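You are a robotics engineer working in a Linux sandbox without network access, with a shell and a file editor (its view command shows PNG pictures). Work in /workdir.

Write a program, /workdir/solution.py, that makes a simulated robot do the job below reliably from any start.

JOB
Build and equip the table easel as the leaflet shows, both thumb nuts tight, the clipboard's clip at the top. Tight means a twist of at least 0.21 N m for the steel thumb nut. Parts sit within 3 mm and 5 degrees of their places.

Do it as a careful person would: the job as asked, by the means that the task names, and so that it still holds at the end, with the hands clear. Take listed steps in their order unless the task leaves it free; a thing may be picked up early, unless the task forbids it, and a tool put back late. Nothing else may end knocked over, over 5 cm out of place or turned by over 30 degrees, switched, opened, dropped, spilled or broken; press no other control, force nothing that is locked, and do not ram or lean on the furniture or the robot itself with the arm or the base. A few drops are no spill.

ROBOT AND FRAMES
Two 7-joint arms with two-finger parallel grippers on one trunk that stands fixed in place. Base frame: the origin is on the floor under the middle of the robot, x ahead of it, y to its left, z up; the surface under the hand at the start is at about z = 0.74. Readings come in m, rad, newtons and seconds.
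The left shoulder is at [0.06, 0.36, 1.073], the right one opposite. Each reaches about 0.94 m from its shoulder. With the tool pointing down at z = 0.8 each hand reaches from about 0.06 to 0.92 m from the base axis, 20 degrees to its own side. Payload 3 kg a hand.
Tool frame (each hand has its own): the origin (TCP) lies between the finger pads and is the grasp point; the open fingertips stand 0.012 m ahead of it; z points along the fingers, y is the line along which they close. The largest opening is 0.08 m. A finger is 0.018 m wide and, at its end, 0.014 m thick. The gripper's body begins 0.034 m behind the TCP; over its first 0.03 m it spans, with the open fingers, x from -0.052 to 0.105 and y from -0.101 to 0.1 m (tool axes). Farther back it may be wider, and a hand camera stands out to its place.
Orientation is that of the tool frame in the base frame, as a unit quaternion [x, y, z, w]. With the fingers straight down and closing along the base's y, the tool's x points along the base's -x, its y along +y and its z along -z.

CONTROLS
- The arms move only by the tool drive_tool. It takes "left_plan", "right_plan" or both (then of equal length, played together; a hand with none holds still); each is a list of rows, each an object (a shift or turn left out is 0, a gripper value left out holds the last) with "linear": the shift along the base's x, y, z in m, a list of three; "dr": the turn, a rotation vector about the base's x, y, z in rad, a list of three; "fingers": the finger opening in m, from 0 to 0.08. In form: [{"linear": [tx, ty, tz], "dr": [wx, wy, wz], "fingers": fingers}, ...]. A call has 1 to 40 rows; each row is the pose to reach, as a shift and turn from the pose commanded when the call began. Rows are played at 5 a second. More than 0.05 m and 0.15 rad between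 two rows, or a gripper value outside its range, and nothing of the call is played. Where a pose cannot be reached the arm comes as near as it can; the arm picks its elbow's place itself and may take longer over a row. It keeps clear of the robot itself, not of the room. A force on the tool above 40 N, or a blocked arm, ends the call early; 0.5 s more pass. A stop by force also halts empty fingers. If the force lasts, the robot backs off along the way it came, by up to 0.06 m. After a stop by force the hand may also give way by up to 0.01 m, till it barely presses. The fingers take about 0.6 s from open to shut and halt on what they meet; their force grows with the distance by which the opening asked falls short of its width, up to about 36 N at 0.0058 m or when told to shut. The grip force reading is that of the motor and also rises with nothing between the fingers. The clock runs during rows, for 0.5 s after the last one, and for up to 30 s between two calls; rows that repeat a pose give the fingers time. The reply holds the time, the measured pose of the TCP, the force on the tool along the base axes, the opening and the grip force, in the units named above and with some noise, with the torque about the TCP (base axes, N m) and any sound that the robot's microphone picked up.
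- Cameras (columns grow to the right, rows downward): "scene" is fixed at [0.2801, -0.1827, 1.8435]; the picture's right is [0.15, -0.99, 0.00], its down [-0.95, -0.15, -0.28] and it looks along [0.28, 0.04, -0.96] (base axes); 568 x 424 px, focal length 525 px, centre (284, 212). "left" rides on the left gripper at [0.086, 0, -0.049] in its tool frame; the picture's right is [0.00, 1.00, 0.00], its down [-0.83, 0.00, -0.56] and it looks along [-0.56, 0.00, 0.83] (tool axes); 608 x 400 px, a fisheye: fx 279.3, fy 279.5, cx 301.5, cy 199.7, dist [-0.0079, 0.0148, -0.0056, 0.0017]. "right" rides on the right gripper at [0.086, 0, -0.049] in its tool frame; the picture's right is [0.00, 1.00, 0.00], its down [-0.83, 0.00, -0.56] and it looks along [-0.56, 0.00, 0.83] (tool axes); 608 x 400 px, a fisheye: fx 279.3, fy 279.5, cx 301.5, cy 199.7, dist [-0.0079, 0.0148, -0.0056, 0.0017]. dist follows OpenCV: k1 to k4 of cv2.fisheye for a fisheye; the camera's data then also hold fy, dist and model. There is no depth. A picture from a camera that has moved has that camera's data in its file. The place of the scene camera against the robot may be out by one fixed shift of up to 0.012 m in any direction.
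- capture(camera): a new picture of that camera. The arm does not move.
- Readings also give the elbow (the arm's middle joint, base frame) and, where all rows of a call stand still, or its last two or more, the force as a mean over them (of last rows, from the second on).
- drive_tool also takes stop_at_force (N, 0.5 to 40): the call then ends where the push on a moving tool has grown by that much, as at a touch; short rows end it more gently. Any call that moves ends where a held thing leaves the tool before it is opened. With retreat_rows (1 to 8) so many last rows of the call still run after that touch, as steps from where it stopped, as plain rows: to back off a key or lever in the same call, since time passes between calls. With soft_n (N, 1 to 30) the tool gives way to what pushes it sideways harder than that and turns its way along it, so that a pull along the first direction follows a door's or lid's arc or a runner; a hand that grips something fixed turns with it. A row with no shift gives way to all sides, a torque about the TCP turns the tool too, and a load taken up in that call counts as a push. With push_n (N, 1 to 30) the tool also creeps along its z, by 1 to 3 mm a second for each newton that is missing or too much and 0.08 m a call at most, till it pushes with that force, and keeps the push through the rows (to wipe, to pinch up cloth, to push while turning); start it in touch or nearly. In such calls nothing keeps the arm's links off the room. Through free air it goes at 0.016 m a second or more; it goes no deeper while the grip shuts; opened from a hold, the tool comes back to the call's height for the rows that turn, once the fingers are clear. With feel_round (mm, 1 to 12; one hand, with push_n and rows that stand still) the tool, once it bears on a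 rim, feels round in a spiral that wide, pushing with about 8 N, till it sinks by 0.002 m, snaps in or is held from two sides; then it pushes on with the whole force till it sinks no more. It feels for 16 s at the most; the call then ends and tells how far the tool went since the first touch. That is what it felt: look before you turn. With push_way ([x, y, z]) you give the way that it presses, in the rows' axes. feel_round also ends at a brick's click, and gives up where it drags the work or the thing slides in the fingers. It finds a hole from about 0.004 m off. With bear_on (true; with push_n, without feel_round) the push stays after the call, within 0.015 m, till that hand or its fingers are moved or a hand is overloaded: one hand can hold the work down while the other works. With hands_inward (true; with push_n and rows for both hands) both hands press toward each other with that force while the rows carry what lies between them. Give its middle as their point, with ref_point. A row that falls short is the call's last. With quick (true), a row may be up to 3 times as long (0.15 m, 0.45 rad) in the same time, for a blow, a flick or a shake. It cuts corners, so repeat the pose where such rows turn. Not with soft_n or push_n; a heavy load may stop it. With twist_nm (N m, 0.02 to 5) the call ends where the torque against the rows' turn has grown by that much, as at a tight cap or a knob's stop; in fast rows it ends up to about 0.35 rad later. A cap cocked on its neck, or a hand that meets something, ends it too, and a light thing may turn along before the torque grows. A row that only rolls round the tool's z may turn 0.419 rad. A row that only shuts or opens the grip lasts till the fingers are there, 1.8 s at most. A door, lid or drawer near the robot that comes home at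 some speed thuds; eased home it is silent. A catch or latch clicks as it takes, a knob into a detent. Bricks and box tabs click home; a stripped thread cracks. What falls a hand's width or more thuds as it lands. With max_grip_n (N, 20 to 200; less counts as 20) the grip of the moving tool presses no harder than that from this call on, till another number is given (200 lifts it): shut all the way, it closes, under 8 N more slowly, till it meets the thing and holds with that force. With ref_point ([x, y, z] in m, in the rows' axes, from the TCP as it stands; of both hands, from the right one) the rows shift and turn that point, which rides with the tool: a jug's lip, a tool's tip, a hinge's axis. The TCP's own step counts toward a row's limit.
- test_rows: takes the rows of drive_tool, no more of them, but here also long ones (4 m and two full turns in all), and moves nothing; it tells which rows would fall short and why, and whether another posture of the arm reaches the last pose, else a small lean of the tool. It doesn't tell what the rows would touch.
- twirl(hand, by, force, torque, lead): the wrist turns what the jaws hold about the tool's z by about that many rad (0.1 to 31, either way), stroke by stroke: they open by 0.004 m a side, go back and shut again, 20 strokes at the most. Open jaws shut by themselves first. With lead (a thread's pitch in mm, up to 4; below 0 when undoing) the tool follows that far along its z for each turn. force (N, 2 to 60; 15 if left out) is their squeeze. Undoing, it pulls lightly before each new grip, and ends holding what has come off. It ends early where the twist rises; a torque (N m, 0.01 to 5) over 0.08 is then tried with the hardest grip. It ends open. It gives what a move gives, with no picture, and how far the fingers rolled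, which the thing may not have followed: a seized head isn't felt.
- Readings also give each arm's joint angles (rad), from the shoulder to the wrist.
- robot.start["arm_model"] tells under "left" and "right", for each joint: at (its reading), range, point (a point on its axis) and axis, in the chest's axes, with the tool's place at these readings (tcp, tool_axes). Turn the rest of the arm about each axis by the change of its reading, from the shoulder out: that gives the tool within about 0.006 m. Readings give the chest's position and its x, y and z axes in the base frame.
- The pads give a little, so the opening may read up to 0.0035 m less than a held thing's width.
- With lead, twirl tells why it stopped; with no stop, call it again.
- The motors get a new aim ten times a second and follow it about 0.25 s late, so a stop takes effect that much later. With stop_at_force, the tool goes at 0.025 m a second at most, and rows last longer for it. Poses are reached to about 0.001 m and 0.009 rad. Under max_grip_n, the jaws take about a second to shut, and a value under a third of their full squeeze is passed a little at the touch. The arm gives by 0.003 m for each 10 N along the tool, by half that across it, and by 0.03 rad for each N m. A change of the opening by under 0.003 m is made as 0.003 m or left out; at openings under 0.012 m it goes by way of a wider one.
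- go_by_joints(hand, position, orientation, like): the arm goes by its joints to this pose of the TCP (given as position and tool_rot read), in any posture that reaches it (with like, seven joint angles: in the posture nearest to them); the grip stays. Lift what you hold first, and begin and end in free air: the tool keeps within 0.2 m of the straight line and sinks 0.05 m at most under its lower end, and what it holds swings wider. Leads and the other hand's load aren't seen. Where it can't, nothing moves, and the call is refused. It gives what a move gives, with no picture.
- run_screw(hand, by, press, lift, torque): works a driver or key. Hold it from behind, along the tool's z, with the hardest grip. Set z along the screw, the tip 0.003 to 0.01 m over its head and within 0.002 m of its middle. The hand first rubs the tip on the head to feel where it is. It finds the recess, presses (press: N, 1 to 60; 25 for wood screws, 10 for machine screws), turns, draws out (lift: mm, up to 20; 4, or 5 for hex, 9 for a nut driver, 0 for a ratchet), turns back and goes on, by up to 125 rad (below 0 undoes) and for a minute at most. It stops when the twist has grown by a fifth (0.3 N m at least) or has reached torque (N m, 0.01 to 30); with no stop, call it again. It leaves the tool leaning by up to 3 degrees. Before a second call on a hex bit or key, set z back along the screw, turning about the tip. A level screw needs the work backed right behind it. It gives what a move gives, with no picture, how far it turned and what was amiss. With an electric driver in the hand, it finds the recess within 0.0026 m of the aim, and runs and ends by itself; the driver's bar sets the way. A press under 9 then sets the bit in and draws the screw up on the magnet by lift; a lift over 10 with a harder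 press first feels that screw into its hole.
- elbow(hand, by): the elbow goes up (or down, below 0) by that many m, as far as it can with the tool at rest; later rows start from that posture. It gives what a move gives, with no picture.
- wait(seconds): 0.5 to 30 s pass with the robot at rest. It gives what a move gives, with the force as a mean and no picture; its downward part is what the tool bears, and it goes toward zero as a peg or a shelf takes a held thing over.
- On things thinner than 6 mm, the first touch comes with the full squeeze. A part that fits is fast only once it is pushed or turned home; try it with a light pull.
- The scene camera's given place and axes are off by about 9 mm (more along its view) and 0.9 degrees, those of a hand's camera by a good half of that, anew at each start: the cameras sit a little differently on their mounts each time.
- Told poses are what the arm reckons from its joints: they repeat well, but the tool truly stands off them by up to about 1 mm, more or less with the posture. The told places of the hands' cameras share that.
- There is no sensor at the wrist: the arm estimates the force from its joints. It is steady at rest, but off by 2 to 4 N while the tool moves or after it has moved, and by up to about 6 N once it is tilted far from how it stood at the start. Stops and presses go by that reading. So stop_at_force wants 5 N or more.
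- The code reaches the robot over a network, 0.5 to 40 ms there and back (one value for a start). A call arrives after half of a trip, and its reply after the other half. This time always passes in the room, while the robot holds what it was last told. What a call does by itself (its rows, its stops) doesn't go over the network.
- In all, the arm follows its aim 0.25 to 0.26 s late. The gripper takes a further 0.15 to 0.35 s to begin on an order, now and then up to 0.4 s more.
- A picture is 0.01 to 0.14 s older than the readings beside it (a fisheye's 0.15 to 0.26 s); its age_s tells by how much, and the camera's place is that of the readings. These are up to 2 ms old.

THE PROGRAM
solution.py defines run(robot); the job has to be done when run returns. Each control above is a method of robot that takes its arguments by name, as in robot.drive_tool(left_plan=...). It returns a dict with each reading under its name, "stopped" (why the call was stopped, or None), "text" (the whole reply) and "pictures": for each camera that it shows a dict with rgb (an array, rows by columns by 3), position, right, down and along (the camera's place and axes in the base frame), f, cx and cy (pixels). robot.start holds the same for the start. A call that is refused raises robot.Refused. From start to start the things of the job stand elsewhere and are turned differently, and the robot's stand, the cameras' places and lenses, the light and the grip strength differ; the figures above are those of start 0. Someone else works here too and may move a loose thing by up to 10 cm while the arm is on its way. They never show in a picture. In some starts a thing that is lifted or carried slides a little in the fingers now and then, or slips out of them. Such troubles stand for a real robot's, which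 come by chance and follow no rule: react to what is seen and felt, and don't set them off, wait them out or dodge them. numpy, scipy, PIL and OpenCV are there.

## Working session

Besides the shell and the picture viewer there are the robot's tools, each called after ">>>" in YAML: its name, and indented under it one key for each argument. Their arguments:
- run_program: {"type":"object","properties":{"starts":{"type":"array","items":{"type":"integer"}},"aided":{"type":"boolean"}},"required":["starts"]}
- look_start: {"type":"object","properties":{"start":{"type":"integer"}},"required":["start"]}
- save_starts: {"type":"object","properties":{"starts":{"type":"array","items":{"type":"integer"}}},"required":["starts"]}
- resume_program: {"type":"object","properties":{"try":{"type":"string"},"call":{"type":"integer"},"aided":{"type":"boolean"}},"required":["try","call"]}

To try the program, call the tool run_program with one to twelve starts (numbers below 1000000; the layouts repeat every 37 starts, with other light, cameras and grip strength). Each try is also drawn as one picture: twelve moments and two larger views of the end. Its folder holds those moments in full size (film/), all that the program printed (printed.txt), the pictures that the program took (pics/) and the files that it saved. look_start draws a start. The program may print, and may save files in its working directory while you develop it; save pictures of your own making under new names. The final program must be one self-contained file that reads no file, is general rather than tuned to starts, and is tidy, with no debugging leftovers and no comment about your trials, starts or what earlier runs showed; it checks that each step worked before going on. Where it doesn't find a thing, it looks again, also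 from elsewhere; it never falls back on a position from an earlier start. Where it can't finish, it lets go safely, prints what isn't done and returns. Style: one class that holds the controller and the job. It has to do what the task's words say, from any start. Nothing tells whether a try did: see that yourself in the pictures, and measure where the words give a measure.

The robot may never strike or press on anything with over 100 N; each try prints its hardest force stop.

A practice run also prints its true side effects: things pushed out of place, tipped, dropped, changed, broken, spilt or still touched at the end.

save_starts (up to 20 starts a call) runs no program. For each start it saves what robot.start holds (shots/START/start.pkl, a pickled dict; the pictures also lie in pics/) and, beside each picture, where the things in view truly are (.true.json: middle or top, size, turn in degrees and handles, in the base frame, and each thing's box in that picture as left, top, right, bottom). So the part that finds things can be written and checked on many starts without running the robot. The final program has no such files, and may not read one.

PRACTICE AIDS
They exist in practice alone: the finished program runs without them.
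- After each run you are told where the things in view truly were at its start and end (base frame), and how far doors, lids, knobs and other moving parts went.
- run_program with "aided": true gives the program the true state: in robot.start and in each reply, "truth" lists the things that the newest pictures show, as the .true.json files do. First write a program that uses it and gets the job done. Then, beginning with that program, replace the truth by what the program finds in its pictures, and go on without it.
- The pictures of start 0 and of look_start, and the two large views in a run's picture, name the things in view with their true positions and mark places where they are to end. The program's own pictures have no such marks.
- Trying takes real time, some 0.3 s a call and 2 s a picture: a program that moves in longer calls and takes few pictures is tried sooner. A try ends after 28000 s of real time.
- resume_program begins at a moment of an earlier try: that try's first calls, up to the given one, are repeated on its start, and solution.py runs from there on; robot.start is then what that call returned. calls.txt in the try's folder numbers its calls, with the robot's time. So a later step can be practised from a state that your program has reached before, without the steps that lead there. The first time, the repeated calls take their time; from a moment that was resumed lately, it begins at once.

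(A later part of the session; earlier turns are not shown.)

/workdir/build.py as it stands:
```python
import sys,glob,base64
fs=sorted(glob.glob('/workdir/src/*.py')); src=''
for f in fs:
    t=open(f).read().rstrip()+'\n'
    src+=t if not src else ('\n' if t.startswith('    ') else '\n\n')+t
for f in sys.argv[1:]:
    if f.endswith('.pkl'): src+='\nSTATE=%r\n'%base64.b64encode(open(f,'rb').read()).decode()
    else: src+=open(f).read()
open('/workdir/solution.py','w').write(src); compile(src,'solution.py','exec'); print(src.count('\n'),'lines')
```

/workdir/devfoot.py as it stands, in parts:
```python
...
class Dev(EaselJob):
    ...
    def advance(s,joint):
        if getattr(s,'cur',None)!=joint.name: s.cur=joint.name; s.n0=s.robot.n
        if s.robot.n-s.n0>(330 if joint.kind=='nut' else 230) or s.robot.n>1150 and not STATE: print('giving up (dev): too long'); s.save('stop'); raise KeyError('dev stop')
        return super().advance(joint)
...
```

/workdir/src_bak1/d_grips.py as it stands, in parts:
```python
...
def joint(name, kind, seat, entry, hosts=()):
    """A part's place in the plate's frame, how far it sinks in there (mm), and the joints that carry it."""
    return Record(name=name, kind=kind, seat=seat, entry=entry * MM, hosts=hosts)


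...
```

>>> run_program:
  starts: [28,29,30,31,32,33,34,35,36,5,14,21]
  aided: true

```text
start 28: the program ran to its end; ended at 1597 s after 760 calls; force stops 0; side effects: none; picture: runs/035_start28/film.png
truly, at the start (base frame, m): black clamp bar middle [0.695, 0.2, 0.765], turned -90.0 degrees; lipped easel ledge middle [0.88, 0.2, 0.773], turned -90.0 degrees; easel cheek middle [0.69, -0.435, 0.802], turned 180.0 degrees; easel slat middle [0.755, 0.2, 0.764], turned -90.0 degrees; red stop peg middle [0.581, -0.366, 0.763], turned 77.0 degrees; nylon washer middle [0.714, 0.078, 0.751], turned 96.0 degrees; blue water cup middle [0.604, 0.35, 0.768], turned -150.0 degrees; easel cheek middle [0.62, -0.435, 0.802], turned 180.0 degrees; easel slat middle [0.816, 0.2, 0.764], turned -90.0 degrees; red stop peg middle [0.663, -0.303, 0.763], turned 154.0 degrees; nylon washer middle [0.62, 0.079, 0.751], turned 105.0 degrees; yellow water cup middle [0.638, 0.243, 0.772], turned -69.0 degrees; green low-tack tape middle [0.624, 0.136, 0.758], turned 179.0 degrees; sketch clipboard middle [0.82, -0.435, 0.771], turned -90.0 degrees; steel thumb nut middle [0.605, -0.085, 0.757], turned -90.0 degrees; steel thumb nut middle [0.608, -0.183, 0.757], turned -145.0 degrees
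truly, at the end (base frame, m): black clamp bar middle [0.878, -0.078, 0.787], turned -90.0 degrees; lipped easel ledge middle [0.686, -0.077, 0.809], turned -90.0 degrees; easel cheek middle [0.786, -0.007, 0.802], turned -90.0 degrees; easel slat middle [0.749, -0.078, 0.823], turned -90.0 degrees; red stop peg middle [0.807, 0.03, 0.855], turned 17.0 degrees; nylon washer middle [0.879, -0.043, 0.795], turned 116.0 degrees; blue water cup middle [0.698, -0.241, 0.776], turned 152.0 degrees; easel cheek middle [0.786, -0.147, 0.801], turned -90.0 degrees; easel slat middle [0.811, -0.077, 0.845], turned -90.0 degrees; red stop peg middle [0.807, -0.184, 0.855], turned 153.0 degrees; nylon washer middle [0.879, -0.113, 0.795], turned 111.0 degrees; yellow water cup middle [0.774, -0.241, 0.776], turned -69.0 degrees; green low-tack tape middle [0.856, -0.241, 0.774], turned 164.0 degrees; sketch clipboard middle [0.742, -0.077, 0.838], turned -90.0 degrees; steel thumb nut middle [0.879, -0.042, 0.806], turned -174.0 degrees; steel thumb nut middle [0.879, -0.112, 0.806], turned 30.0 degrees
The easel is built and equipped.

start 29: the program ran to its end; ended at 1757 s after 869 calls; force stops 0; side effects: none; picture: runs/035_start29/film.png
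truly, at the start (base frame, m): black clamp bar middle [0.695, 0.2, 0.765], turned -90.0 degrees; lipped easel ledge middle [0.88, 0.2, 0.773], turned -90.0 degrees; easel cheek middle [0.69, -0.435, 0.802], turned -180.0 degrees; easel slat middle [0.755, 0.2, 0.764], turned -90.0 degrees; red stop peg middle [0.691, -0.297, 0.763], turned 73.0 degrees; nylon washer middle [0.605, 0.03, 0.751], turned -90.0 degrees; blue water cup middle [0.633, 0.327, 0.772], turned -102.0 degrees; easel cheek middle [0.62, -0.435, 0.802], turned -180.0 degrees; easel slat middle [0.816, 0.2, 0.764], turned -90.0 degrees; red stop peg middle [0.725, -0.337, 0.763], turned -57.0 degrees; nylon washer middle [0.605, -0.025, 0.751], turned -90.0 degrees; yellow water cup middle [0.61, 0.192, 0.772], turned -81.0 degrees; green low-tack tape middle [0.615, 0.11, 0.758], turned -90.0 degrees; sketch clipboard middle [0.82, -0.435, 0.771], turned -90.0 degrees; steel thumb nut middle [0.605, -0.085, 0.757], turned -90.0 degrees; steel thumb nut middle [0.605, -0.147, 0.757], turned -90.0 degrees
truly, at the end (base frame, m): black clamp bar middle [0.88, -0.077, 0.787], turned -90.0 degrees; lipped easel ledge middle [0.686, -0.076, 0.809], turned -90.0 degrees; easel cheek middle [0.786, -0.008, 0.802], turned -90.0 degrees; easel slat middle [0.749, -0.077, 0.823], turned -90.0 degrees; red stop peg middle [0.807, -0.185, 0.855], turned 87.0 degrees; blue water cup middle [0.698, -0.241, 0.776], turned -147.0 degrees; easel cheek middle [0.786, -0.147, 0.801], turned -90.0 degrees; easel slat middle [0.811, -0.078, 0.845], turned -90.0 degrees; red stop peg middle [0.808, 0.029, 0.855], turned -88.0 degrees; nylon washer middle [0.879, -0.113, 0.795], turned -65.0 degrees; yellow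 water cup middle [0.773, -0.242, 0.776], turned -66.0 degrees; green low-tack tape middle [0.856, -0.242, 0.774], turned -105.0 degrees; sketch clipboard middle [0.742, -0.077, 0.838], turned -90.0 degrees; steel thumb nut middle [0.879, -0.113, 0.806], turned -67.0 degrees; steel thumb nut middle [0.879, -0.043, 0.806], turned -150.0 degrees; yellow painting smock middle [0.989, 0.482, 0.772], its own corners (two of the hem, then the upper outer ends) [[0.984, 0.561, 0.741], [0.994, 0.489, 0.741], [0.891, 0.433, 0.741], [1.066, 0.537, 0.741]], the middle of its top edge [0.967, 0.399, 0.745], 20% lying open
The easel is built and equipped.

start 30: the program ran to its end; ended at 1416 s after 617 calls; force stops 0; side effects: none; picture: runs/035_start30/film.png
truly, at the start (base frame, m): black clamp bar middle [0.545, 0.25, 0.765], turned -90.0 degrees; lipped easel ledge middle [0.73, 0.25, 0.773], turned -90.0 degrees; easel cheek middle [0.54, -0.385, 0.802], turned -180.0 degrees; easel slat middle [0.605, 0.25, 0.764], turned -90.0 degrees; red stop peg middle [0.513, -0.247, 0.763], turned -102.0 degrees; nylon washer middle [0.485, 0.066, 0.751], turned 35.0 degrees; blue water cup middle [0.405, 0.315, 0.77], turned -149.0 degrees; easel cheek middle [0.47, -0.385, 0.802], turned -180.0 degrees; easel slat middle [0.666, 0.25, 0.764], turned -90.0 degrees; red stop peg middle [0.498, -0.289, 0.763], turned 48.0 degrees; nylon washer middle [0.441, 0.016, 0.751], turned -117.0 degrees; yellow water cup middle [0.488, 0.236, 0.772], turned 6.0 degrees; green low-tack tape middle [0.465, 0.16, 0.758], turned -90.0 degrees; sketch clipboard middle [0.67, -0.385, 0.771], turned -90.0 degrees; steel thumb nut middle [0.455, -0.035, 0.757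], turned -90.0 degrees; steel thumb nut middle [0.407, -0.18, 0.752], turned -109.0 degrees
truly, at the end (base frame, m): black clamp bar middle [0.728, -0.027, 0.787], turned -90.0 degrees; lipped easel ledge middle [0.535, -0.027, 0.809], turned -90.0 degrees; easel cheek middle [0.635, 0.043, 0.802], turned -90.0 degrees; easel slat middle [0.661, -0.027, 0.845], turned -90.0 degrees; red stop peg middle [0.656, 0.08, 0.855], turned -120.0 degrees; nylon washer middle [0.728, -0.062, 0.795], turned 34.0 degrees; blue water cup middle [0.549, -0.192, 0.776], turned -100.0 degrees; easel cheek middle [0.636, -0.097, 0.801], turned -90.0 degrees; easel slat middle [0.599, -0.028, 0.823], turned -90.0 degrees; red stop peg middle [0.658, -0.134, 0.855], turned 49.0 degrees; nylon washer middle [0.728, 0.008, 0.795], turned 65.0 degrees; yellow water cup middle [0.625, -0.192, 0.776], turned 81.0 degrees; green low-tack tape middle [0.707, -0.191, 0.774], turned -89.0 degrees; sketch clipboard middle [0.592, -0.028, 0.838], turned -90.0 degrees; steel thumb nut middle [0.729, 0.008, 0.806], turned -176.0 degrees; steel thumb nut middle [0.729, -0.062, 0.806], turned -59.0 degrees
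The easel is built and equipped.

start 31: the program ran to its end; ended at 1510 s after 702 calls; force stops 0; side effects: none; picture: runs/035_start31/film.png
truly, at the start (base frame, m): black clamp bar middle [0.595, 0.15, 0.765], turned -90.0 degrees; lipped easel ledge middle [0.78, 0.15, 0.773], turned -90.0 degrees; easel cheek middle [0.59, -0.485, 0.802], turned -180.0 degrees; easel slat middle [0.655, 0.15, 0.764], turned -90.0 degrees; red stop peg middle [0.477, -0.364, 0.763], turned -16.0 degrees; nylon washer middle [0.54, 0.188, 0.751], turned -179.0 degrees; blue water cup middle [0.531, 0.263, 0.772], turned -7.0 degrees; easel cheek middle [0.52, -0.485, 0.802], turned -180.0 degrees; easel slat middle [0.716, 0.15, 0.764], turned -90.0 degrees; red stop peg middle [0.628, -0.377, 0.763], turned -180.0 degrees; nylon washer middle [0.617, 0.024, 0.751], turned -179.0 degrees; yellow water cup middle [0.856, 0.201, 0.763], turned 136.0 degrees; green low-tack tape middle [0.507, 0.122, 0.758], turned 10.0 degrees; sketch clipboard middle [0.72, -0.485, 0.771], turned -90.0 degrees; steel thumb nut middle [0.521, -0.093, 0.757], turned -34.0 degrees; steel thumb nut middle [0.494, -0.232, 0.757], turned 125.0 degrees
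truly, at the end (base frame, m): black clamp bar middle [0.778, -0.128, 0.787], turned -90.0 degrees; lipped easel ledge middle [0.585, -0.127, 0.809], turned -90.0 degrees; easel cheek middle [0.685, -0.057, 0.802], turned -90.0 degrees; easel slat middle [0.648, -0.127, 0.823], turned -90.0 degrees; red stop peg middle [0.706, -0.234, 0.854], turned -16.0 degrees; nylon washer middle [0.779, -0.163, 0.795], turned -149.0 degrees; blue water cup middle [0.597, -0.29, 0.776], turned 68.0 degrees; easel cheek middle [0.685, -0.197, 0.801], turned -90.0 degrees; easel slat middle [0.71, -0.127, 0.845], turned -90.0 degrees; red stop peg middle [0.707, -0.02, 0.855], turned -164.0 degrees; yellow water cup middle [0.673, -0.291, 0.776], turned -164.0 degrees; green low-tack tape middle [0.756, -0.291, 0.774], turned 9.0 degrees; sketch clipboard middle [0.641, -0.128, 0.838], turned -90.0 degrees; steel thumb nut middle [0.778, -0.092, 0.806], turned -121.0 degrees; steel thumb nut middle [0.778, -0.162, 0.806], turned 103.0 degrees; yellow painting smock middle [0.889, 0.432, 0.772], its own corners (two of the hem, then the upper outer ends) [[0.884, 0.511, 0.741], [0.894, 0.439, 0.741], [0.791, 0.383, 0.741], [0.966, 0.487, 0.741]], the middle of its top edge [0.867, 0.349, 0.745], 20% lying open
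The easel is built and equipped.

start 32: the program ran to its end; ended at 1599 s after 714 calls; force stops 0; side effects: none; picture: runs/035_start32/film.png
truly, at the start (base frame, m): black clamp bar middle [0.595, 0.25, 0.765], turned -90.0 degrees; lipped easel ledge middle [0.78, 0.25, 0.773], turned -90.0 degrees; easel cheek middle [0.59, -0.385, 0.802], turned -180.0 degrees; easel slat middle [0.655, 0.25, 0.764], turned -90.0 degrees; red stop peg middle [0.702, -0.252, 0.763], turned -38.0 degrees; nylon washer middle [0.517, 0.064, 0.751], turned -21.0 degrees; blue water cup middle [0.494, 0.351, 0.772], turned -134.0 degrees; easel cheek middle [0.52, -0.385, 0.802], turned -180.0 degrees; easel slat middle [0.716, 0.25, 0.764], turned -90.0 degrees; red stop peg middle [0.746, -0.266, 0.763], turned -116.0 degrees; nylon washer middle [0.681, 0.182, 0.751], turned 64.0 degrees; yellow water cup middle [0.498, 0.236, 0.772], turned -64.0 degrees; green low-tack tape middle [0.515, 0.16, 0.758], turned -90.0 degrees; sketch clipboard middle [0.72, -0.385, 0.771], turned -90.0 degrees; steel thumb nut middle [0.505, -0.035, 0.757], turned -90.0 degrees; steel thumb nut middle [0.466, -0.094, 0.757], turned 42.0 degrees
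truly, at the end (base frame, m): black clamp bar middle [0.778, -0.027, 0.787], turned -90.0 degrees; lipped easel ledge middle [0.586, -0.026, 0.809], turned -90.0 degrees; easel cheek middle [0.686, 0.043, 0.802], turned -90.0 degrees; easel slat middle [0.649, -0.027, 0.823], turned -90.0 degrees; red stop peg middle [0.707, 0.08, 0.855], turned -39.0 degrees; nylon washer middle [0.778, -0.063, 0.795], turned -35.0 degrees; blue water cup middle [0.597, -0.19, 0.776], turned 106.0 degrees; easel cheek middle [0.686, -0.097, 0.801], turned -90.0 degrees; easel slat middle [0.711, -0.028, 0.845], turned -90.0 degrees; red stop peg middle [0.707, -0.134, 0.855], turned -73.0 degrees; nylon washer middle [0.779, 0.007, 0.795], turned -97.0 degrees; yellow water cup middle [0.673, -0.191, 0.776], turned -19.0 degrees; green low-tack tape middle [0.755, -0.191, 0.774], turned -90.0 degrees; sketch clipboard middle [0.642, -0.027, 0.838], turned -90.0 degrees; steel thumb nut middle [0.779, 0.008, 0.806], turned 117.0 degrees; steel thumb nut middle [0.778, -0.062, 0.806], turned 112.0 degrees
The easel is built and equipped.

start 33: the program ran to its end; ended at 1490 s after 656 calls; force stops 0; side effects: none; picture: runs/035_start33/film.png
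truly, at the start (base frame, m): black clamp bar middle [0.645, 0.1, 0.765], turned -90.0 degrees; lipped easel ledge middle [0.83, 0.1, 0.773], turned -90.0 degrees; easel cheek middle [0.64, -0.535, 0.802], turned -180.0 degrees; easel slat middle [0.705, 0.1, 0.764], turned -90.0 degrees; red stop peg middle [0.829, -0.415, 0.763], turned 55.0 degrees; nylon washer middle [0.569, -0.09, 0.751], turned 44.0 degrees; blue water cup middle [0.501, 0.204, 0.769], turned 53.0 degrees; easel cheek middle [0.57, -0.535, 0.802], turned -180.0 degrees; easel slat middle [0.766, 0.1, 0.764], turned -90.0 degrees; red stop peg middle [0.521, -0.464, 0.763], turned -93.0 degrees; nylon washer middle [0.74, 0.1, 0.751], turned -79.0 degrees; yellow water cup middle [0.565, 0.102, 0.772], turned -90.0 degrees; green low-tack tape middle [0.565, 0.01, 0.758], turned -90.0 degrees; sketch clipboard middle [0.77, -0.535, 0.771], turned -90.0 degrees; steel thumb nut middle [0.534, -0.14, 0.757], turned 168.0 degrees; steel thumb nut middle [0.555, -0.247, 0.757], turned -90.0 degrees
truly, at the end (base frame, m): black clamp bar middle [0.829, -0.177, 0.787], turned -90.0 degrees; lipped easel ledge middle [0.635, -0.176, 0.809], turned -90.0 degrees; easel cheek middle [0.736, -0.107, 0.802], turned -90.0 degrees; easel slat middle [0.698, -0.177, 0.823], turned -90.0 degrees; red stop peg middle [0.757, -0.07, 0.855], turned 160.0 degrees; nylon washer middle [0.829, -0.142, 0.795], turned 44.0 degrees; blue water cup middle [0.647, -0.341, 0.776], turned 53.0 degrees; easel cheek middle [0.735, -0.247, 0.801], turned -90.0 degrees; easel slat middle [0.76, -0.176, 0.845], turned -90.0 degrees; red stop peg middle [0.756, -0.283, 0.855], turned -93.0 degrees; nylon washer middle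 [0.829, -0.212, 0.795], turned -47.0 degrees; yellow water cup middle [0.723, -0.341, 0.776], turned -15.0 degrees; green low-tack tape middle [0.805, -0.34, 0.774], turned 9.0 degrees; sketch clipboard middle [0.692, -0.178, 0.838], turned -90.0 degrees; steel thumb nut middle [0.829, -0.142, 0.806], turned 43.0 degrees; steel thumb nut middle [0.828, -0.212, 0.806], turned -39.0 degrees
The easel is built and equipped.

start 34: the program ran to its end; ended at 1444 s after 647 calls; force stops 0; side effects: none; picture: runs/035_start34/film.png
truly, at the start (base frame, m): black clamp bar middle [0.595, 0.2, 0.765], turned -90.0 degrees; lipped easel ledge middle [0.78, 0.2, 0.773], turned -90.0 degrees; easel cheek middle [0.59, -0.435, 0.802], turned -180.0 degrees; easel slat middle [0.655, 0.2, 0.764], turned -90.0 degrees; red stop peg middle [0.561, -0.379, 0.763], turned 16.0 degrees; nylon washer middle [0.497, 0.261, 0.751], turned 4.0 degrees; blue water cup middle [0.455, 0.32, 0.77], turned 131.0 degrees; easel cheek middle [0.52, -0.435, 0.802], turned -180.0 degrees; easel slat middle [0.716, 0.2, 0.764], turned -90.0 degrees; red stop peg middle [0.626, -0.318, 0.763], turned -68.0 degrees; nylon washer middle [0.505, -0.025, 0.751], turned -90.0 degrees; yellow water cup middle [0.539, 0.186, 0.772], turned 95.0 degrees; green low-tack tape middle [0.515, 0.11, 0.758], turned -90.0 degrees; sketch clipboard middle [0.72, -0.435, 0.771], turned -90.0 degrees; steel thumb nut middle [0.505, -0.085, 0.757], turned -90.0 degrees; steel thumb nut middle [0.505, -0.147, 0.757], turned -90.0 degrees
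truly, at the end (base frame, m): black clamp bar middle [0.777, -0.076, 0.787], turned -90.0 degrees; lipped easel ledge middle [0.584, -0.076, 0.809], turned -90.0 degrees; easel cheek middle [0.684, -0.007, 0.802], turned -90.0 degrees; easel slat middle [0.709, -0.077, 0.845], turned -90.0 degrees; red stop peg middle [0.705, -0.184, 0.855], turned 15.0 degrees; nylon washer middle [0.776, -0.112, 0.795], turned -69.0 degrees; blue water cup middle [0.596, -0.241, 0.776], turned 104.0 degrees; easel cheek middle [0.684, -0.147, 0.801], turned -90.0 degrees; easel slat middle [0.647, -0.077, 0.823], turned -90.0 degrees; red stop peg middle [0.705, 0.03, 0.855], turned -71.0 degrees; nylon washer middle [0.777, -0.042, 0.795], turned 29.0 degrees; yellow water cup middle [0.671, -0.241, 0.776], turned 35.0 degrees; green low-tack tape middle [0.754, -0.241, 0.774], turned -85.0 degrees; sketch clipboard middle [0.641, -0.078, 0.839], turned -90.0 degrees; steel thumb nut middle [0.777, -0.042, 0.806], turned 136.0 degrees; steel thumb nut middle [0.777, -0.112, 0.806], turned -80.0 degrees
The easel is built and equipped.

start 35: the program ran to its end; ended at 1518 s after 723 calls; force stops 0; side effects: none; picture: runs/035_start35/film.png
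truly, at the start (base frame, m): black clamp bar middle [0.645, 0.25, 0.765], turned -90.0 degrees; lipped easel ledge middle [0.83, 0.25, 0.773], turned -90.0 degrees; easel cheek middle [0.64, -0.385, 0.802], turned -180.0 degrees; easel slat middle [0.705, 0.25, 0.764], turned -90.0 degrees; red stop peg middle [0.669, -0.28, 0.763], turned -147.0 degrees; nylon washer middle [0.539, 0.021, 0.751], turned -176.0 degrees; blue water cup middle [0.506, 0.37, 0.77], turned 111.0 degrees; easel cheek middle [0.57, -0.385, 0.802], turned -180.0 degrees; easel slat middle [0.766, 0.25, 0.764], turned -90.0 degrees; red stop peg middle [0.74, -0.267, 0.763], turned 164.0 degrees; nylon washer middle [0.65, 0.122, 0.751], turned -112.0 degrees; yellow water cup middle [0.577, 0.237, 0.772], turned -144.0 degrees; green low-tack tape middle [0.575, 0.153, 0.758], turned -101.0 degrees; sketch clipboard middle [0.77, -0.385, 0.771], turned -90.0 degrees; steel thumb nut middle [0.572, -0.038, 0.757], turned -98.0 degrees; steel thumb nut middle [0.57, -0.124, 0.757], turned -33.0 degrees
truly, at the end (base frame, m): black clamp bar middle [0.828, -0.028, 0.787], turned -90.0 degrees; lipped easel ledge middle [0.636, -0.027, 0.809], turned -90.0 degrees; easel cheek middle [0.736, 0.042, 0.802], turned -90.0 degrees; easel slat middle [0.699, -0.028, 0.823], turned -90.0 degrees; red stop peg middle [0.757, -0.134, 0.855], turned -103.0 degrees; nylon washer middle [0.829, -0.064, 0.795], turned -147.0 degrees; blue water cup middle [0.647, -0.192, 0.776], turned -34.0 degrees; easel cheek middle [0.736, -0.098, 0.801], turned -90.0 degrees; easel slat middle [0.761, -0.028, 0.845], turned -90.0 degrees; red stop peg middle [0.757, 0.079, 0.855], turned 163.0 degrees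; yellow water cup middle [0.723, -0.192, 0.776], turned -99.0 degrees; green low-tack tape middle [0.805, -0.192, 0.774], turned -101.0 degrees; sketch clipboard middle [0.692, -0.028, 0.838], turned -90.0 degrees; steel thumb nut middle [0.829, 0.007, 0.806], turned -72.0 degrees; steel thumb nut middle [0.829, -0.063, 0.806], turned 33.0 degrees; yellow painting smock middle [0.939, 0.532, 0.772], its own corners (two of the hem, then the upper outer ends) [[0.934, 0.611, 0.741], [0.944, 0.539, 0.741], [0.841, 0.483, 0.741], [1.016, 0.587, 0.741]], the middle of its top edge [0.917, 0.449, 0.745], 20% lying open
The easel is built and equipped.

start 36: the program ran to its end; ended at 1259 s after 532 calls; force stops 0; side effects: none; picture: runs/035_start36/film.png
truly, at the start (base frame, m): black clamp bar middle [0.595, 0.2, 0.765], turned -90.0 degrees; lipped easel ledge middle [0.78, 0.2, 0.773], turned -90.0 degrees; easel cheek middle [0.59, -0.435, 0.802], turned 180.0 degrees; easel slat middle [0.655, 0.2, 0.764], turned -90.0 degrees; red stop peg middle [0.558, -0.344, 0.763], turned 111.0 degrees; nylon washer middle [0.505, 0.03, 0.751], turned -90.0 degrees; blue water cup middle [0.571, 0.328, 0.772], turned 3.0 degrees; easel cheek middle [0.52, -0.435, 0.802], turned 180.0 degrees; easel slat middle [0.716, 0.2, 0.764], turned -90.0 degrees; red stop peg middle [0.535, -0.276, 0.763], turned 180.0 degrees; nylon washer middle [0.586, 0.079, 0.751], turned 65.0 degrees; yellow water cup middle [0.51, 0.181, 0.772], turned -75.0 degrees; green low-tack tape middle [0.489, 0.091, 0.758], turned -83.0 degrees; sketch clipboard middle [0.72, -0.435, 0.771], turned -90.0 degrees; steel thumb nut middle [0.513, -0.021, 0.757], turned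 -21.0 degrees; steel thumb nut middle [0.467, -0.178, 0.757], turned -78.0 degrees
truly, at the end (base frame, m): black clamp bar middle [0.778, -0.078, 0.787], turned -90.0 degrees; lipped easel ledge middle [0.585, -0.078, 0.809], turned -90.0 degrees; easel cheek middle [0.685, -0.008, 0.802], turned -90.0 degrees; easel slat middle [0.71, -0.077, 0.845], turned -90.0 degrees; red stop peg middle [0.706, 0.03, 0.855], turned 111.0 degrees; nylon washer middle [0.778, -0.042, 0.795], turned 0.0 degrees; blue water cup middle [0.597, -0.242, 0.776], turned 33.0 degrees; easel cheek middle [0.686, -0.148, 0.801], turned -90.0 degrees; easel slat middle [0.648, -0.078, 0.823], turned -90.0 degrees; red stop peg middle [0.707, -0.184, 0.855], turned -177.0 degrees; nylon washer middle [0.779, -0.113, 0.795], turned 81.0 degrees; yellow water cup middle [0.674, -0.242, 0.776], turned -165.0 degrees; green low-tack tape middle [0.756, -0.241, 0.774], turned -83.0 degrees; sketch clipboard middle [0.642, -0.078, 0.838], turned -90.0 degrees; steel thumb nut middle [0.778, -0.042, 0.806], turned -178.0 degrees; steel thumb nut middle [0.778, -0.112, 0.806], turned -28.0 degrees
The easel is built and equipped.

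start 5: the program ran to its end; ended at 1435 s after 627 calls; force stops 0; side effects: none; picture: runs/035_start5/film.png
truly, at the start (base frame, m): black clamp bar middle [0.595, 0.25, 0.765], turned -90.0 degrees; lipped easel ledge middle [0.78, 0.25, 0.773], turned -90.0 degrees; easel cheek middle [0.59, -0.385, 0.802], turned 180.0 degrees; easel slat middle [0.655, 0.25, 0.764], turned -90.0 degrees; red stop peg middle [0.47, -0.205, 0.763], turned -12.0 degrees; nylon washer middle [0.538, 0.173, 0.751], turned -107.0 degrees; blue water cup middle [0.516, 0.399, 0.769], turned 81.0 degrees; easel cheek middle [0.52, -0.385, 0.802], turned 180.0 degrees; easel slat middle [0.716, 0.25, 0.764], turned -90.0 degrees; red stop peg middle [0.48, -0.277, 0.763], turned 151.0 degrees; nylon washer middle [0.483, 0.045, 0.751], turned -95.0 degrees; yellow water cup middle [0.515, 0.252, 0.772], turned -90.0 degrees; green low-tack tape middle [0.481, 0.155, 0.758], turned -92.0 degrees; sketch clipboard middle [0.72, -0.385, 0.771], turned -90.0 degrees; steel thumb nut middle [0.505, -0.035, 0.757], turned -90.0 degrees; steel thumb nut middle [0.514, -0.088, 0.757], turned -40.0 degrees
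truly, at the end (base frame, m): black clamp bar middle [0.779, -0.026, 0.787], turned -89.0 degrees; lipped easel ledge middle [0.586, -0.027, 0.809], turned -90.0 degrees; easel cheek middle [0.686, 0.044, 0.802], turned -90.0 degrees; easel slat middle [0.711, -0.026, 0.845], turned -90.0 degrees; red stop peg middle [0.707, 0.082, 0.855], turned -44.0 degrees; nylon washer middle [0.779, 0.009, 0.795], turned 116.0 degrees; blue water cup middle [0.599, -0.19, 0.776], turned 22.0 degrees; easel cheek middle [0.686, -0.096, 0.801], turned -90.0 degrees; easel slat middle [0.649, -0.027, 0.823], turned -90.0 degrees; red stop peg middle [0.707, -0.133, 0.855], turned 148.0 degrees; nylon washer middle [0.779, -0.061, 0.795], turned 113.0 degrees; yellow water cup middle [0.675, -0.191, 0.776], turned -30.0 degrees; green low-tack tape middle [0.757, -0.19, 0.774], turned -136.0 degrees; sketch clipboard middle [0.642, -0.027, 0.838], turned -90.0 degrees; steel thumb nut middle [0.779, 0.009, 0.806], turned 93.0 degrees; steel thumb nut middle [0.779, -0.061, 0.806], turned -4.0 degrees
The easel is built and equipped.

start 14: the program ran to its end; ended at 1763 s after 869 calls; force stops 0; side effects: none; picture: runs/035_start14/film.png
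truly, at the start (base frame, m): black clamp bar middle [0.745, 0.15, 0.765], turned -90.0 degrees; lipped easel ledge middle [0.93, 0.15, 0.773], turned -90.0 degrees; easel cheek middle [0.74, -0.485, 0.802], turned 180.0 degrees; easel slat middle [0.805, 0.15, 0.764], turned -90.0 degrees; red stop peg middle [0.673, -0.282, 0.763], turned -62.0 degrees; nylon washer middle [0.72, 0.232, 0.751], turned -27.0 degrees; blue water cup middle [0.624, 0.251, 0.772], turned 171.0 degrees; easel cheek middle [0.67, -0.485, 0.802], turned 180.0 degrees; easel slat middle [0.866, 0.15, 0.764], turned -90.0 degrees; red stop peg middle [0.644, -0.391, 0.763], turned -4.0 degrees; nylon washer middle [0.655, -0.075, 0.751], turned -90.0 degrees; yellow water cup middle [0.665, 0.152, 0.772], turned -90.0 degrees; green low-tack tape middle [0.674, 0.07, 0.758], turned 131.0 degrees; sketch clipboard middle [0.87, -0.485, 0.771], turned -90.0 degrees; steel thumb nut middle [0.655, -0.135, 0.757], turned -90.0 degrees; steel thumb nut middle [0.622, -0.215, 0.757], turned -133.0 degrees
truly, at the end (base frame, m): black clamp bar middle [0.928, -0.128, 0.787], turned -90.0 degrees; lipped easel ledge middle [0.735, -0.127, 0.809], turned -90.0 degrees; easel cheek middle [0.836, -0.057, 0.802], turned -90.0 degrees; easel slat middle [0.798, -0.128, 0.823], turned -90.0 degrees; red stop peg middle [0.856, -0.235, 0.855], turned -65.0 degrees; nylon washer middle [0.929, -0.163, 0.795], turned 19.0 degrees; blue water cup middle [0.747, -0.292, 0.776], turned -159.0 degrees; easel cheek middle [0.835, -0.197, 0.801], turned -90.0 degrees; easel slat middle [0.86, -0.128, 0.845], turned -90.0 degrees; red stop peg middle [0.857, -0.021, 0.855], turned -104.0 degrees; yellow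 water cup middle [0.823, -0.292, 0.776], turned -75.0 degrees; green low-tack tape middle [0.905, -0.292, 0.774], turned 116.0 degrees; sketch clipboard middle [0.792, -0.128, 0.838], turned -90.0 degrees; steel thumb nut middle [0.929, -0.092, 0.806], turned -134.0 degrees; steel thumb nut middle [0.929, -0.162, 0.806], turned 40.0 degrees
The easel is built and equipped.

start 21: the program ran to its end; ended at 2065 s after 996 calls; force stops 0; side effects: none; picture: runs/035_start21/film.png
truly, at the start (base frame, m): black clamp bar middle [0.745, 0.3, 0.765], turned -90.0 degrees; lipped easel ledge middle [0.93, 0.3, 0.773], turned -90.0 degrees; easel cheek middle [0.74, -0.335, 0.802], turned -180.0 degrees; easel slat middle [0.805, 0.3, 0.764], turned -90.0 degrees; red stop peg middle [0.676, -0.16, 0.763], turned 125.0 degrees; nylon washer middle [0.64, 0.113, 0.751], turned -31.0 degrees; blue water cup middle [0.628, 0.412, 0.772], turned 131.0 degrees; easel cheek middle [0.67, -0.335, 0.802], turned -180.0 degrees; easel slat middle [0.866, 0.3, 0.764], turned -90.0 degrees; red stop peg middle [0.773, -0.242, 0.763], turned 11.0 degrees; nylon washer middle [0.655, 0.075, 0.751], turned -90.0 degrees; yellow water cup middle [0.65, 0.311, 0.772], turned 102.0 degrees; green low-tack tape middle [0.651, 0.201, 0.758], turned -111.0 degrees; sketch clipboard middle [0.87, -0.335, 0.771], turned -90.0 degrees; steel thumb nut middle [0.655, 0.015, 0.757], turned -90.0 degrees; steel thumb nut middle [0.616, -0.117, 0.757], turned -154.0 degrees
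truly, at the end (base frame, m): black clamp bar middle [0.928, 0.021, 0.787], turned -90.0 degrees; lipped easel ledge middle [0.735, 0.02, 0.809], turned -90.0 degrees; easel cheek middle [0.835, 0.091, 0.802], turned -90.0 degrees; easel slat middle [0.798, 0.02, 0.823], turned -90.0 degrees; red stop peg middle [0.857, -0.086, 0.855], turned -79.0 degrees; nylon washer middle [0.928, -0.013, 0.795], turned 157.0 degrees; blue water cup middle [0.748, -0.144, 0.776], turned -64.0 degrees; easel cheek middle [0.835, -0.049, 0.801], turned -89.0 degrees; easel slat middle [0.86, 0.021, 0.845], turned -90.0 degrees; red stop peg middle [0.856, 0.127, 0.855], turned 21.0 degrees; yellow water cup middle [0.825, -0.143, 0.776], turned -136.0 degrees; green low-tack tape middle [0.906, -0.143, 0.774], turned -174.0 degrees; sketch clipboard middle [0.791, 0.019, 0.838], turned -90.0 degrees; steel thumb nut middle [0.928, -0.013, 0.806], turned 72.0 degrees; steel thumb nut middle [0.928, 0.057, 0.806], turned 122.0 degrees
The easel is built and equipped.
```

```bash
cd /workdir; for r in 28 29 30 31 32 33 34 35 36 5 14 21; do echo "-- $r: $(grep -h "trouble\|SOUND\|felt\|REACH\|limit\|\] drag" runs/035_start$r/trace.txt | cut -c1-90 | sed 's/felt \(\[[^]]*\]\).*/felt \1/; s/  */ /g' | tr '\n' ';') $(grep '^==' runs/035_start$r/trace.txt | tail -1 | cut -d' ' -f2-4)"; done
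```

```text
-- 28:  [81] felt [-0.63 -0.35 -0.79 0.39 -0.12 -0.2 ];trouble: the nut isn't where it was;trouble: the washer isn't where it was;trouble: the slat slipped out of the fingers; [568] drag ledge left [-0.05 -0. 0. ] [-13. 44. 26. 11.77 -11.77 -89.44];trouble: the ledge isn't where it was; [759] t=1593 cpu=239
-- 29:  [214] felt [ 1.65 -0.39 -0.47 0.06 0.23 -0.04]; [657] drag ledge left [-0.05 0. 0. ] [-13. 44. 26. 11.77 -11.77 -89.44];trouble: the ledge isn't where it was; [868] t=1752 cpu=237
-- 30:  [615] t=1408 cpu=261
-- 31:  [701] t=1504 cpu=242
-- 32:  [62] felt [-1.23 0.23 -0.43 0.6 0.68 -0.2 ]; [82] drag washer left [-0. -0.02 0. ] [-0. -0.02 17.31 0.06 -0.02 -0. ];trouble: the nut slipped out of the fingers;trouble: the nut slipped out of the fingers; [713] t=1598 cpu=281
-- 33:  [77] felt [-1.32 0.38 -2.66 0.11 0.15 -0.37];trouble: the tape slipped out of the fingers; [655] t=1484 cpu=257
-- 34: trouble: the nut isn't where it was;trouble: the clipboard slipped out of the fingers; [645] t=1436 cpu=240
-- 35: trouble: the bar slipped out of the fingers; [156] drag bar left [0. 0.02 0. ] [ 0. 0. 26.9 2.51 23.91 -11.82]; [722] t=1513 cpu=241
-- 36:  [60] felt [-1.31 0.6 0.65 0.94 -0.27 0.15]; [80] felt [-0.87 0.09 -0.87 0.28 0.14 -0.28]; [518] felt [ 0.04 1.12 -0. -0.41 0.03 -0.02]; [531] t=1254 cpu=222
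-- 5:  [104] felt [-1.39 3.71 -1.01 0.11 -0. -0.61]; [626] t=1433 cpu=276
-- 14:  [221] felt [ 1.11 -1.56 0.11 -0.08 0.02 -0.07];trouble: the washer isn't where it was;trouble: the washer isn't seen in the hand;trouble: the nut isn't where it was; [575] drag slat left [-0.03 0. 0. ] [ 0. 42. 24.48 -1.88 -17.93 -11.9 ]; [614] drag ledge left [-0.05 0. 0. ] [-13. 110. 26. 21.17 -21.17 -88.18];trouble: the ledge isn't where it was; [631] drag ledge left [-0.06 0. 0. ] [-13. 110. 26. 11.77 -11.77 -89.44];trouble: the ledge isn't where it was; [725] drag clipboard right [-0.03 0. 0. ] [-25. 0. 18.7 0. -12. 0. ]; [867] t=1755 cpu=256
-- 21:  [146] felt [-1. 0.34 -2.06 0.47 -0.76 0.13]; [165] felt [ 3.48 0.03 -1.91 0.29 -1.29 0.03]; [173] felt [ 1.43 -0.3 -1.55 -0.2 1.04 -0.05];trouble: the washer isn't where it was;trouble: the nut isn't where it was;trouble: the nut slipped out of the fingers; [420] drag nut left [-0.01 0.02 0. ] [ 18.42 -0.01 28.19 40.9 27.92 105.45];trouble: the nut isn't where it was; [434] drag nut left [-0. 0.02 0. ] [ 18.24 -0. 28.31 40.51 27.61 105.72];trouble: the nut isn't where it was; [624] drag slat left [-0.02 -0. 0. ] [ 0. 0. 24.48 -1.88 -17.93 -11.9 ];trouble: the slat slipped out of the fingers; [645] drag slat left [-0.02 -0. 0. ] [ 0. 0. 24.48 26.3 2.76 -166.; [667] drag ledge left [-0.08 -0. 0. ] [-13. 0. 26. 18.82 -18.82 -88.56];trouble: the ledge isn't where it was; [683] drag ledge left [-0.03 -0. 0. ] [-13. 0. 26. 9.42 -9.42 -89.64];trouble: the ledge isn't where it was;trouble: the tape slipped out of the fingers; [994] t=2057 cpu=352
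```

```bash
cd /workdir; for r in 28 14 21 34; do echo "-- $r"; grep -B3 -A8 "\(nut\|washer\) isn't" runs/035_start$r/trace.txt | grep -v "^== .*recovered\|recover$\|^--" | cut -c1-130 | sed 's/  */ /g' | grep -v "easel sup 0.[89]\|closer" | head -34; done
```

```text
-- 28
 [101] washer sup 0.96 n 46 d [ 0.18 -0.48 0.43 0.01 -0.09 0. ]
 [101] shelve nut right [-192.39 130.61 -16. 0. 0. -0. ] [ 0. 0. 18.8 0. 0. 60. ]
 [104] nut sup 0.06 n 4 d [ 3.34 3.91 0.36 -0.04 0.12 -0. ]
trouble: the nut isn't where it was
 [111] found nut [-163.79 -48.68 -15.72 0.08 -0.02 -0.07] 0.86 112 TRUE d=[-0.2 0.1 -0.6] tilt 0 vs 0
== [111] t=251 cpu=64 found
 [111] way 22 [-105. -15. 0. 0. 0. 52.5]
 [111] shelve nut right [-192.39 130.61 -16. 0. 0. -0. ] [ 0. 0. 18.8 0. 0. 75. ]
 [193] sits [-0.57 -0.49 -0.77 0.06 0.08 -0.16]
== [193] t=391 cpu=82 clamp bar TRUE d=[0.9 0.4 0. ] tilt 0 vs 0
 [195] washer sup 0.31 n 7 d [-0.15 -0.48 -0.01 0.04 0.02 -0. ]
trouble: the washer isn't where it was
 [202] found washer [-237.26 -11.72 0.52 -0.04 -0.04 -0.07] 0.98 94 TRUE d=[0.3 0. 0.1] tilt 0 vs 0
== [202] t=411 cpu=84 found
 [204] washer sup 1.00 n 48 d [0.77 0.01 0.05 0.14 0.05 0. ]
 [209] load sup 0.97 n 41 d [ 0.01 -0.07 -0.01 0.02 -0.11 -0. ]
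-- 14
 [225] sits [ 0.77 -1.78 -0.6 -0.01 0.32 -0.26]
== [225] t=423 cpu=73 clamp bar TRUE d=[-0.9 0.5 -0.9] tilt 0 vs 0
 [228] washer sup 0.23 n 11 d [ 0.18 -0.78 -0.55 -0.11 0.25 -0. ]
trouble: the washer isn't where it was
 [235] found washer [-154.86 -67.82 0.29 0.13 0. 0. ] 0.97 108 TRUE d=[-0.1 0.1 -0.4] tilt 0 vs 0
== [235] t=446 cpu=76 found
 [237] washer sup 1.00 n 48 d [-0.35 -0.25 0.08 0.02 0.01 0. ]
 [242] load sup 1.00 n 43 d [-0.41 0.02 -0.04 -0.02 -0.08 -0. ]
 [265] after [-0.49 -0.13 -0.22 0.01 0.05 0.01] [1.1 0.1 1.5]
 [266] easel sup 0.75 n 171 d [-0.21 0.16 -0.24 -0.1 0.08 -0.25]
 [266] load sup 0.00 n 0 d [-0. -0. 0. -0. 0. 0.]
trouble: the washer isn't seen in the hand
 [268] load sup 0.00 n 0 d [-0. 0. 0. 0. 0. 0.]
 [268] shelve washer left [-111.07 187.93 -16. 0. 0. 0. ] [ -0.21 -0.36 15.78 -24.49 -14.61 -118.09]
 [271] load sup 1.00 n 45 d [ 0.01 -0.05 0.01 0.06 -0.04 -0. ]
 [276] washer sup 1.00 n 48 d [-0.66 -0.18 -0.05 -0.18 0.15 -0. ]
 [280] washer sup 0.96 n 46 d [ 2.43 0.56 0.32 0.15 -0.1 -0. ]
 [285] load sup 0.93 n 40 d [-0.01 -0.04 -0.76 0.02 -0.02 -0. ]
 [399] nut sup 0.88 n 58 d [ 0.18 -0.1 0.09 0.01 -0.01 0. ]
== [400] t=825 cpu=113 left nut TRUE d=[ 0.6 -0.6 -0.2] tilt 0 vs 0
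 [403] nut sup 0.16 n 7 d [ 1.97 -2.73 0.2 -0.1 -0.01 0. ]
trouble: the nut isn't where it was
 [410] found nut [ -81.92 -146.43 1.08 0.05 -0.13 0. ] 0.89 107 TRUE d=[ 0.8 -0.5 -0.1] tilt 0 vs 0
== [410] t=845 cpu=118 found
 [412] nut sup 0.92 n 60 d [-0.16 0.26 0.52 -0.09 0.16 0. ]
 [417] load sup 0.97 n 45 d [ 0.08 -0.05 -0. -0.09 -0. 0. ]
-- 21
 [239] sits [ 0.34 0.31 -0.02 0.15 0.04 0.05]
== [239] t=507 cpu=113 clamp bar TRUE d=[ 0.1 -0.7 -0.7] tilt 0 vs 0
 [243] washer sup 0.16 n 7 d [-3.31 -1.03 -0.04 -0. -0.03 0. ]
trouble: the washer isn't where it was
 [250] found washer [-202.94 -37.91 0.7 -0.01 -0.07 -0.02] 0.99 89 TRUE d=[0.5 0.4 0.1] tilt 0 vs 0
== [250] t=526 cpu=115 found
 [254] washer sup 1.00 n 42 d [ 0.24 -0.05 0.03 0.04 -0.13 -0. ]
 [260] load sup 0.94 n 15 d [-0.24 -0.1 -0.01 0.06 -0.04 -0. ]
 [290] sits [-0.19 0.14 0.31 0.05 0.13 -0. ]
== [290] t=599 cpu=127 right washer TRUE d=[-0.2 -0.8 -0.1] tilt 0 vs 0
 [292] nut sup 0.17 n 11 d [ 1.67 0.05 0.11 -0.11 -0.02 0. ]
trouble: the nut isn't where it was
 [299] found nut [-243.42 -9.82 0.34 -0.02 -0.15 -0.02] 0.88 113 TRUE d=[ 1. -0.6 -0.8] tilt 0 vs 0
== [299] t=617 cpu=131 found
 [301] nut sup 0.93 n 59 d [-0.84 0.39 0.77 0.05 0.16 0. ]
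 [306] load sup 0.91 n 42 d [ 0.17 -0.01 -0.02 -0.01 -0.12 0. ]
 [420] drag nut left [-0.01 0.02 0. ] [ 18.42 -0.01 28.19 40.9 27.92 105.45]
 [422] nut sup 0.84 n 60 d [ 1.1 -0.4 -0.24 0.03 0.25 0. ]
 [427] nut sup 0.17 n 12 d [ 0.32 -1.69 -0.03 -0.28 -0.3 -0. ]
trouble: the nut isn't where it was
 [434] found nut [-247.62 -1.31 6.26 -24.36 37.39 67.57] 0.89 121 TRUE d=[-0.2 -0.1 0.1] tilt 42 vs 42
== [434] t=937 cpu=167 found
 [434] drag nut left [-0. 0.02 0. ] [ 18.24 -0. 28.31 40.51 27.61 105.72]
 [436] nut sup 0.87 n 62 d [ 0.23 0.09 0.33 -0.04 -0.03 -0. ]
 [441] nut sup 0.12 n 9 d [-2.92 1.5 0.31 0.03 -0.13 -0. ]
trouble: the nut isn't where it was
 [448] found nut [-248.16 1.19 0.74 0.01 -0.18 -0.02] 0.9 116 TRUE d=[ 0.3 0.4 -0.4] tilt 0 vs 0
== [448] t=964 cpu=173 found
 [450] nut sup 0.88 n 57 d [ 0.18 -0.07 0.03 -0.01 -0.11 0. ]
 [455] load sup 0.90 n 36 d [-0.1 -0.01 -0.03 0.02 -0.02 0. ]
-- 34
 [131] sits [ 0.32 -0.38 -0.23 -0.43 -0.11 0. ]
== [131] t=330 cpu=87 right washer TRUE d=[1. 0.4 0.5] tilt 0 vs 0
 [134] nut sup 0.07 n 5 d [ 3.17 -1.94 0.08 0.05 0.58 0. ]
trouble: the nut isn't where it was
 [141] found nut [-169.51 67.98 -15.56 0.16 -0.15 -0.02] 0.86 110 TRUE d=[-0.1 -0. -0.6] tilt 0 vs 0
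== [141] t=351 cpu=91 found
 [143] nut sup 0.90 n 58 d [-0.12 0.07 0.44 0.09 0.34 -0. ]
 [148] load sup 0.94 n 47 d [ 0.49 0.05 0.04 -0.08 0. -0. ]
```

```bash
cd /workdir; cat > xd.py <<'E'
DROPS=('bar','nut','slat','ledge','peg','clipboard','tape','yellow cup','blue cup','washer')
SEED=6; NDROPS=5
def _t(s,nut): s.tight.add(nut.joint.name)
Dev.tighten=_t
def run(robot):
    Dev(robot).run()
E
sed -i 's/s.robot.n>1150 and/s.robot.n>1250 and/' devfoot.py; python build.py devfoot.py xd.py
```

```text
2473 lines
```

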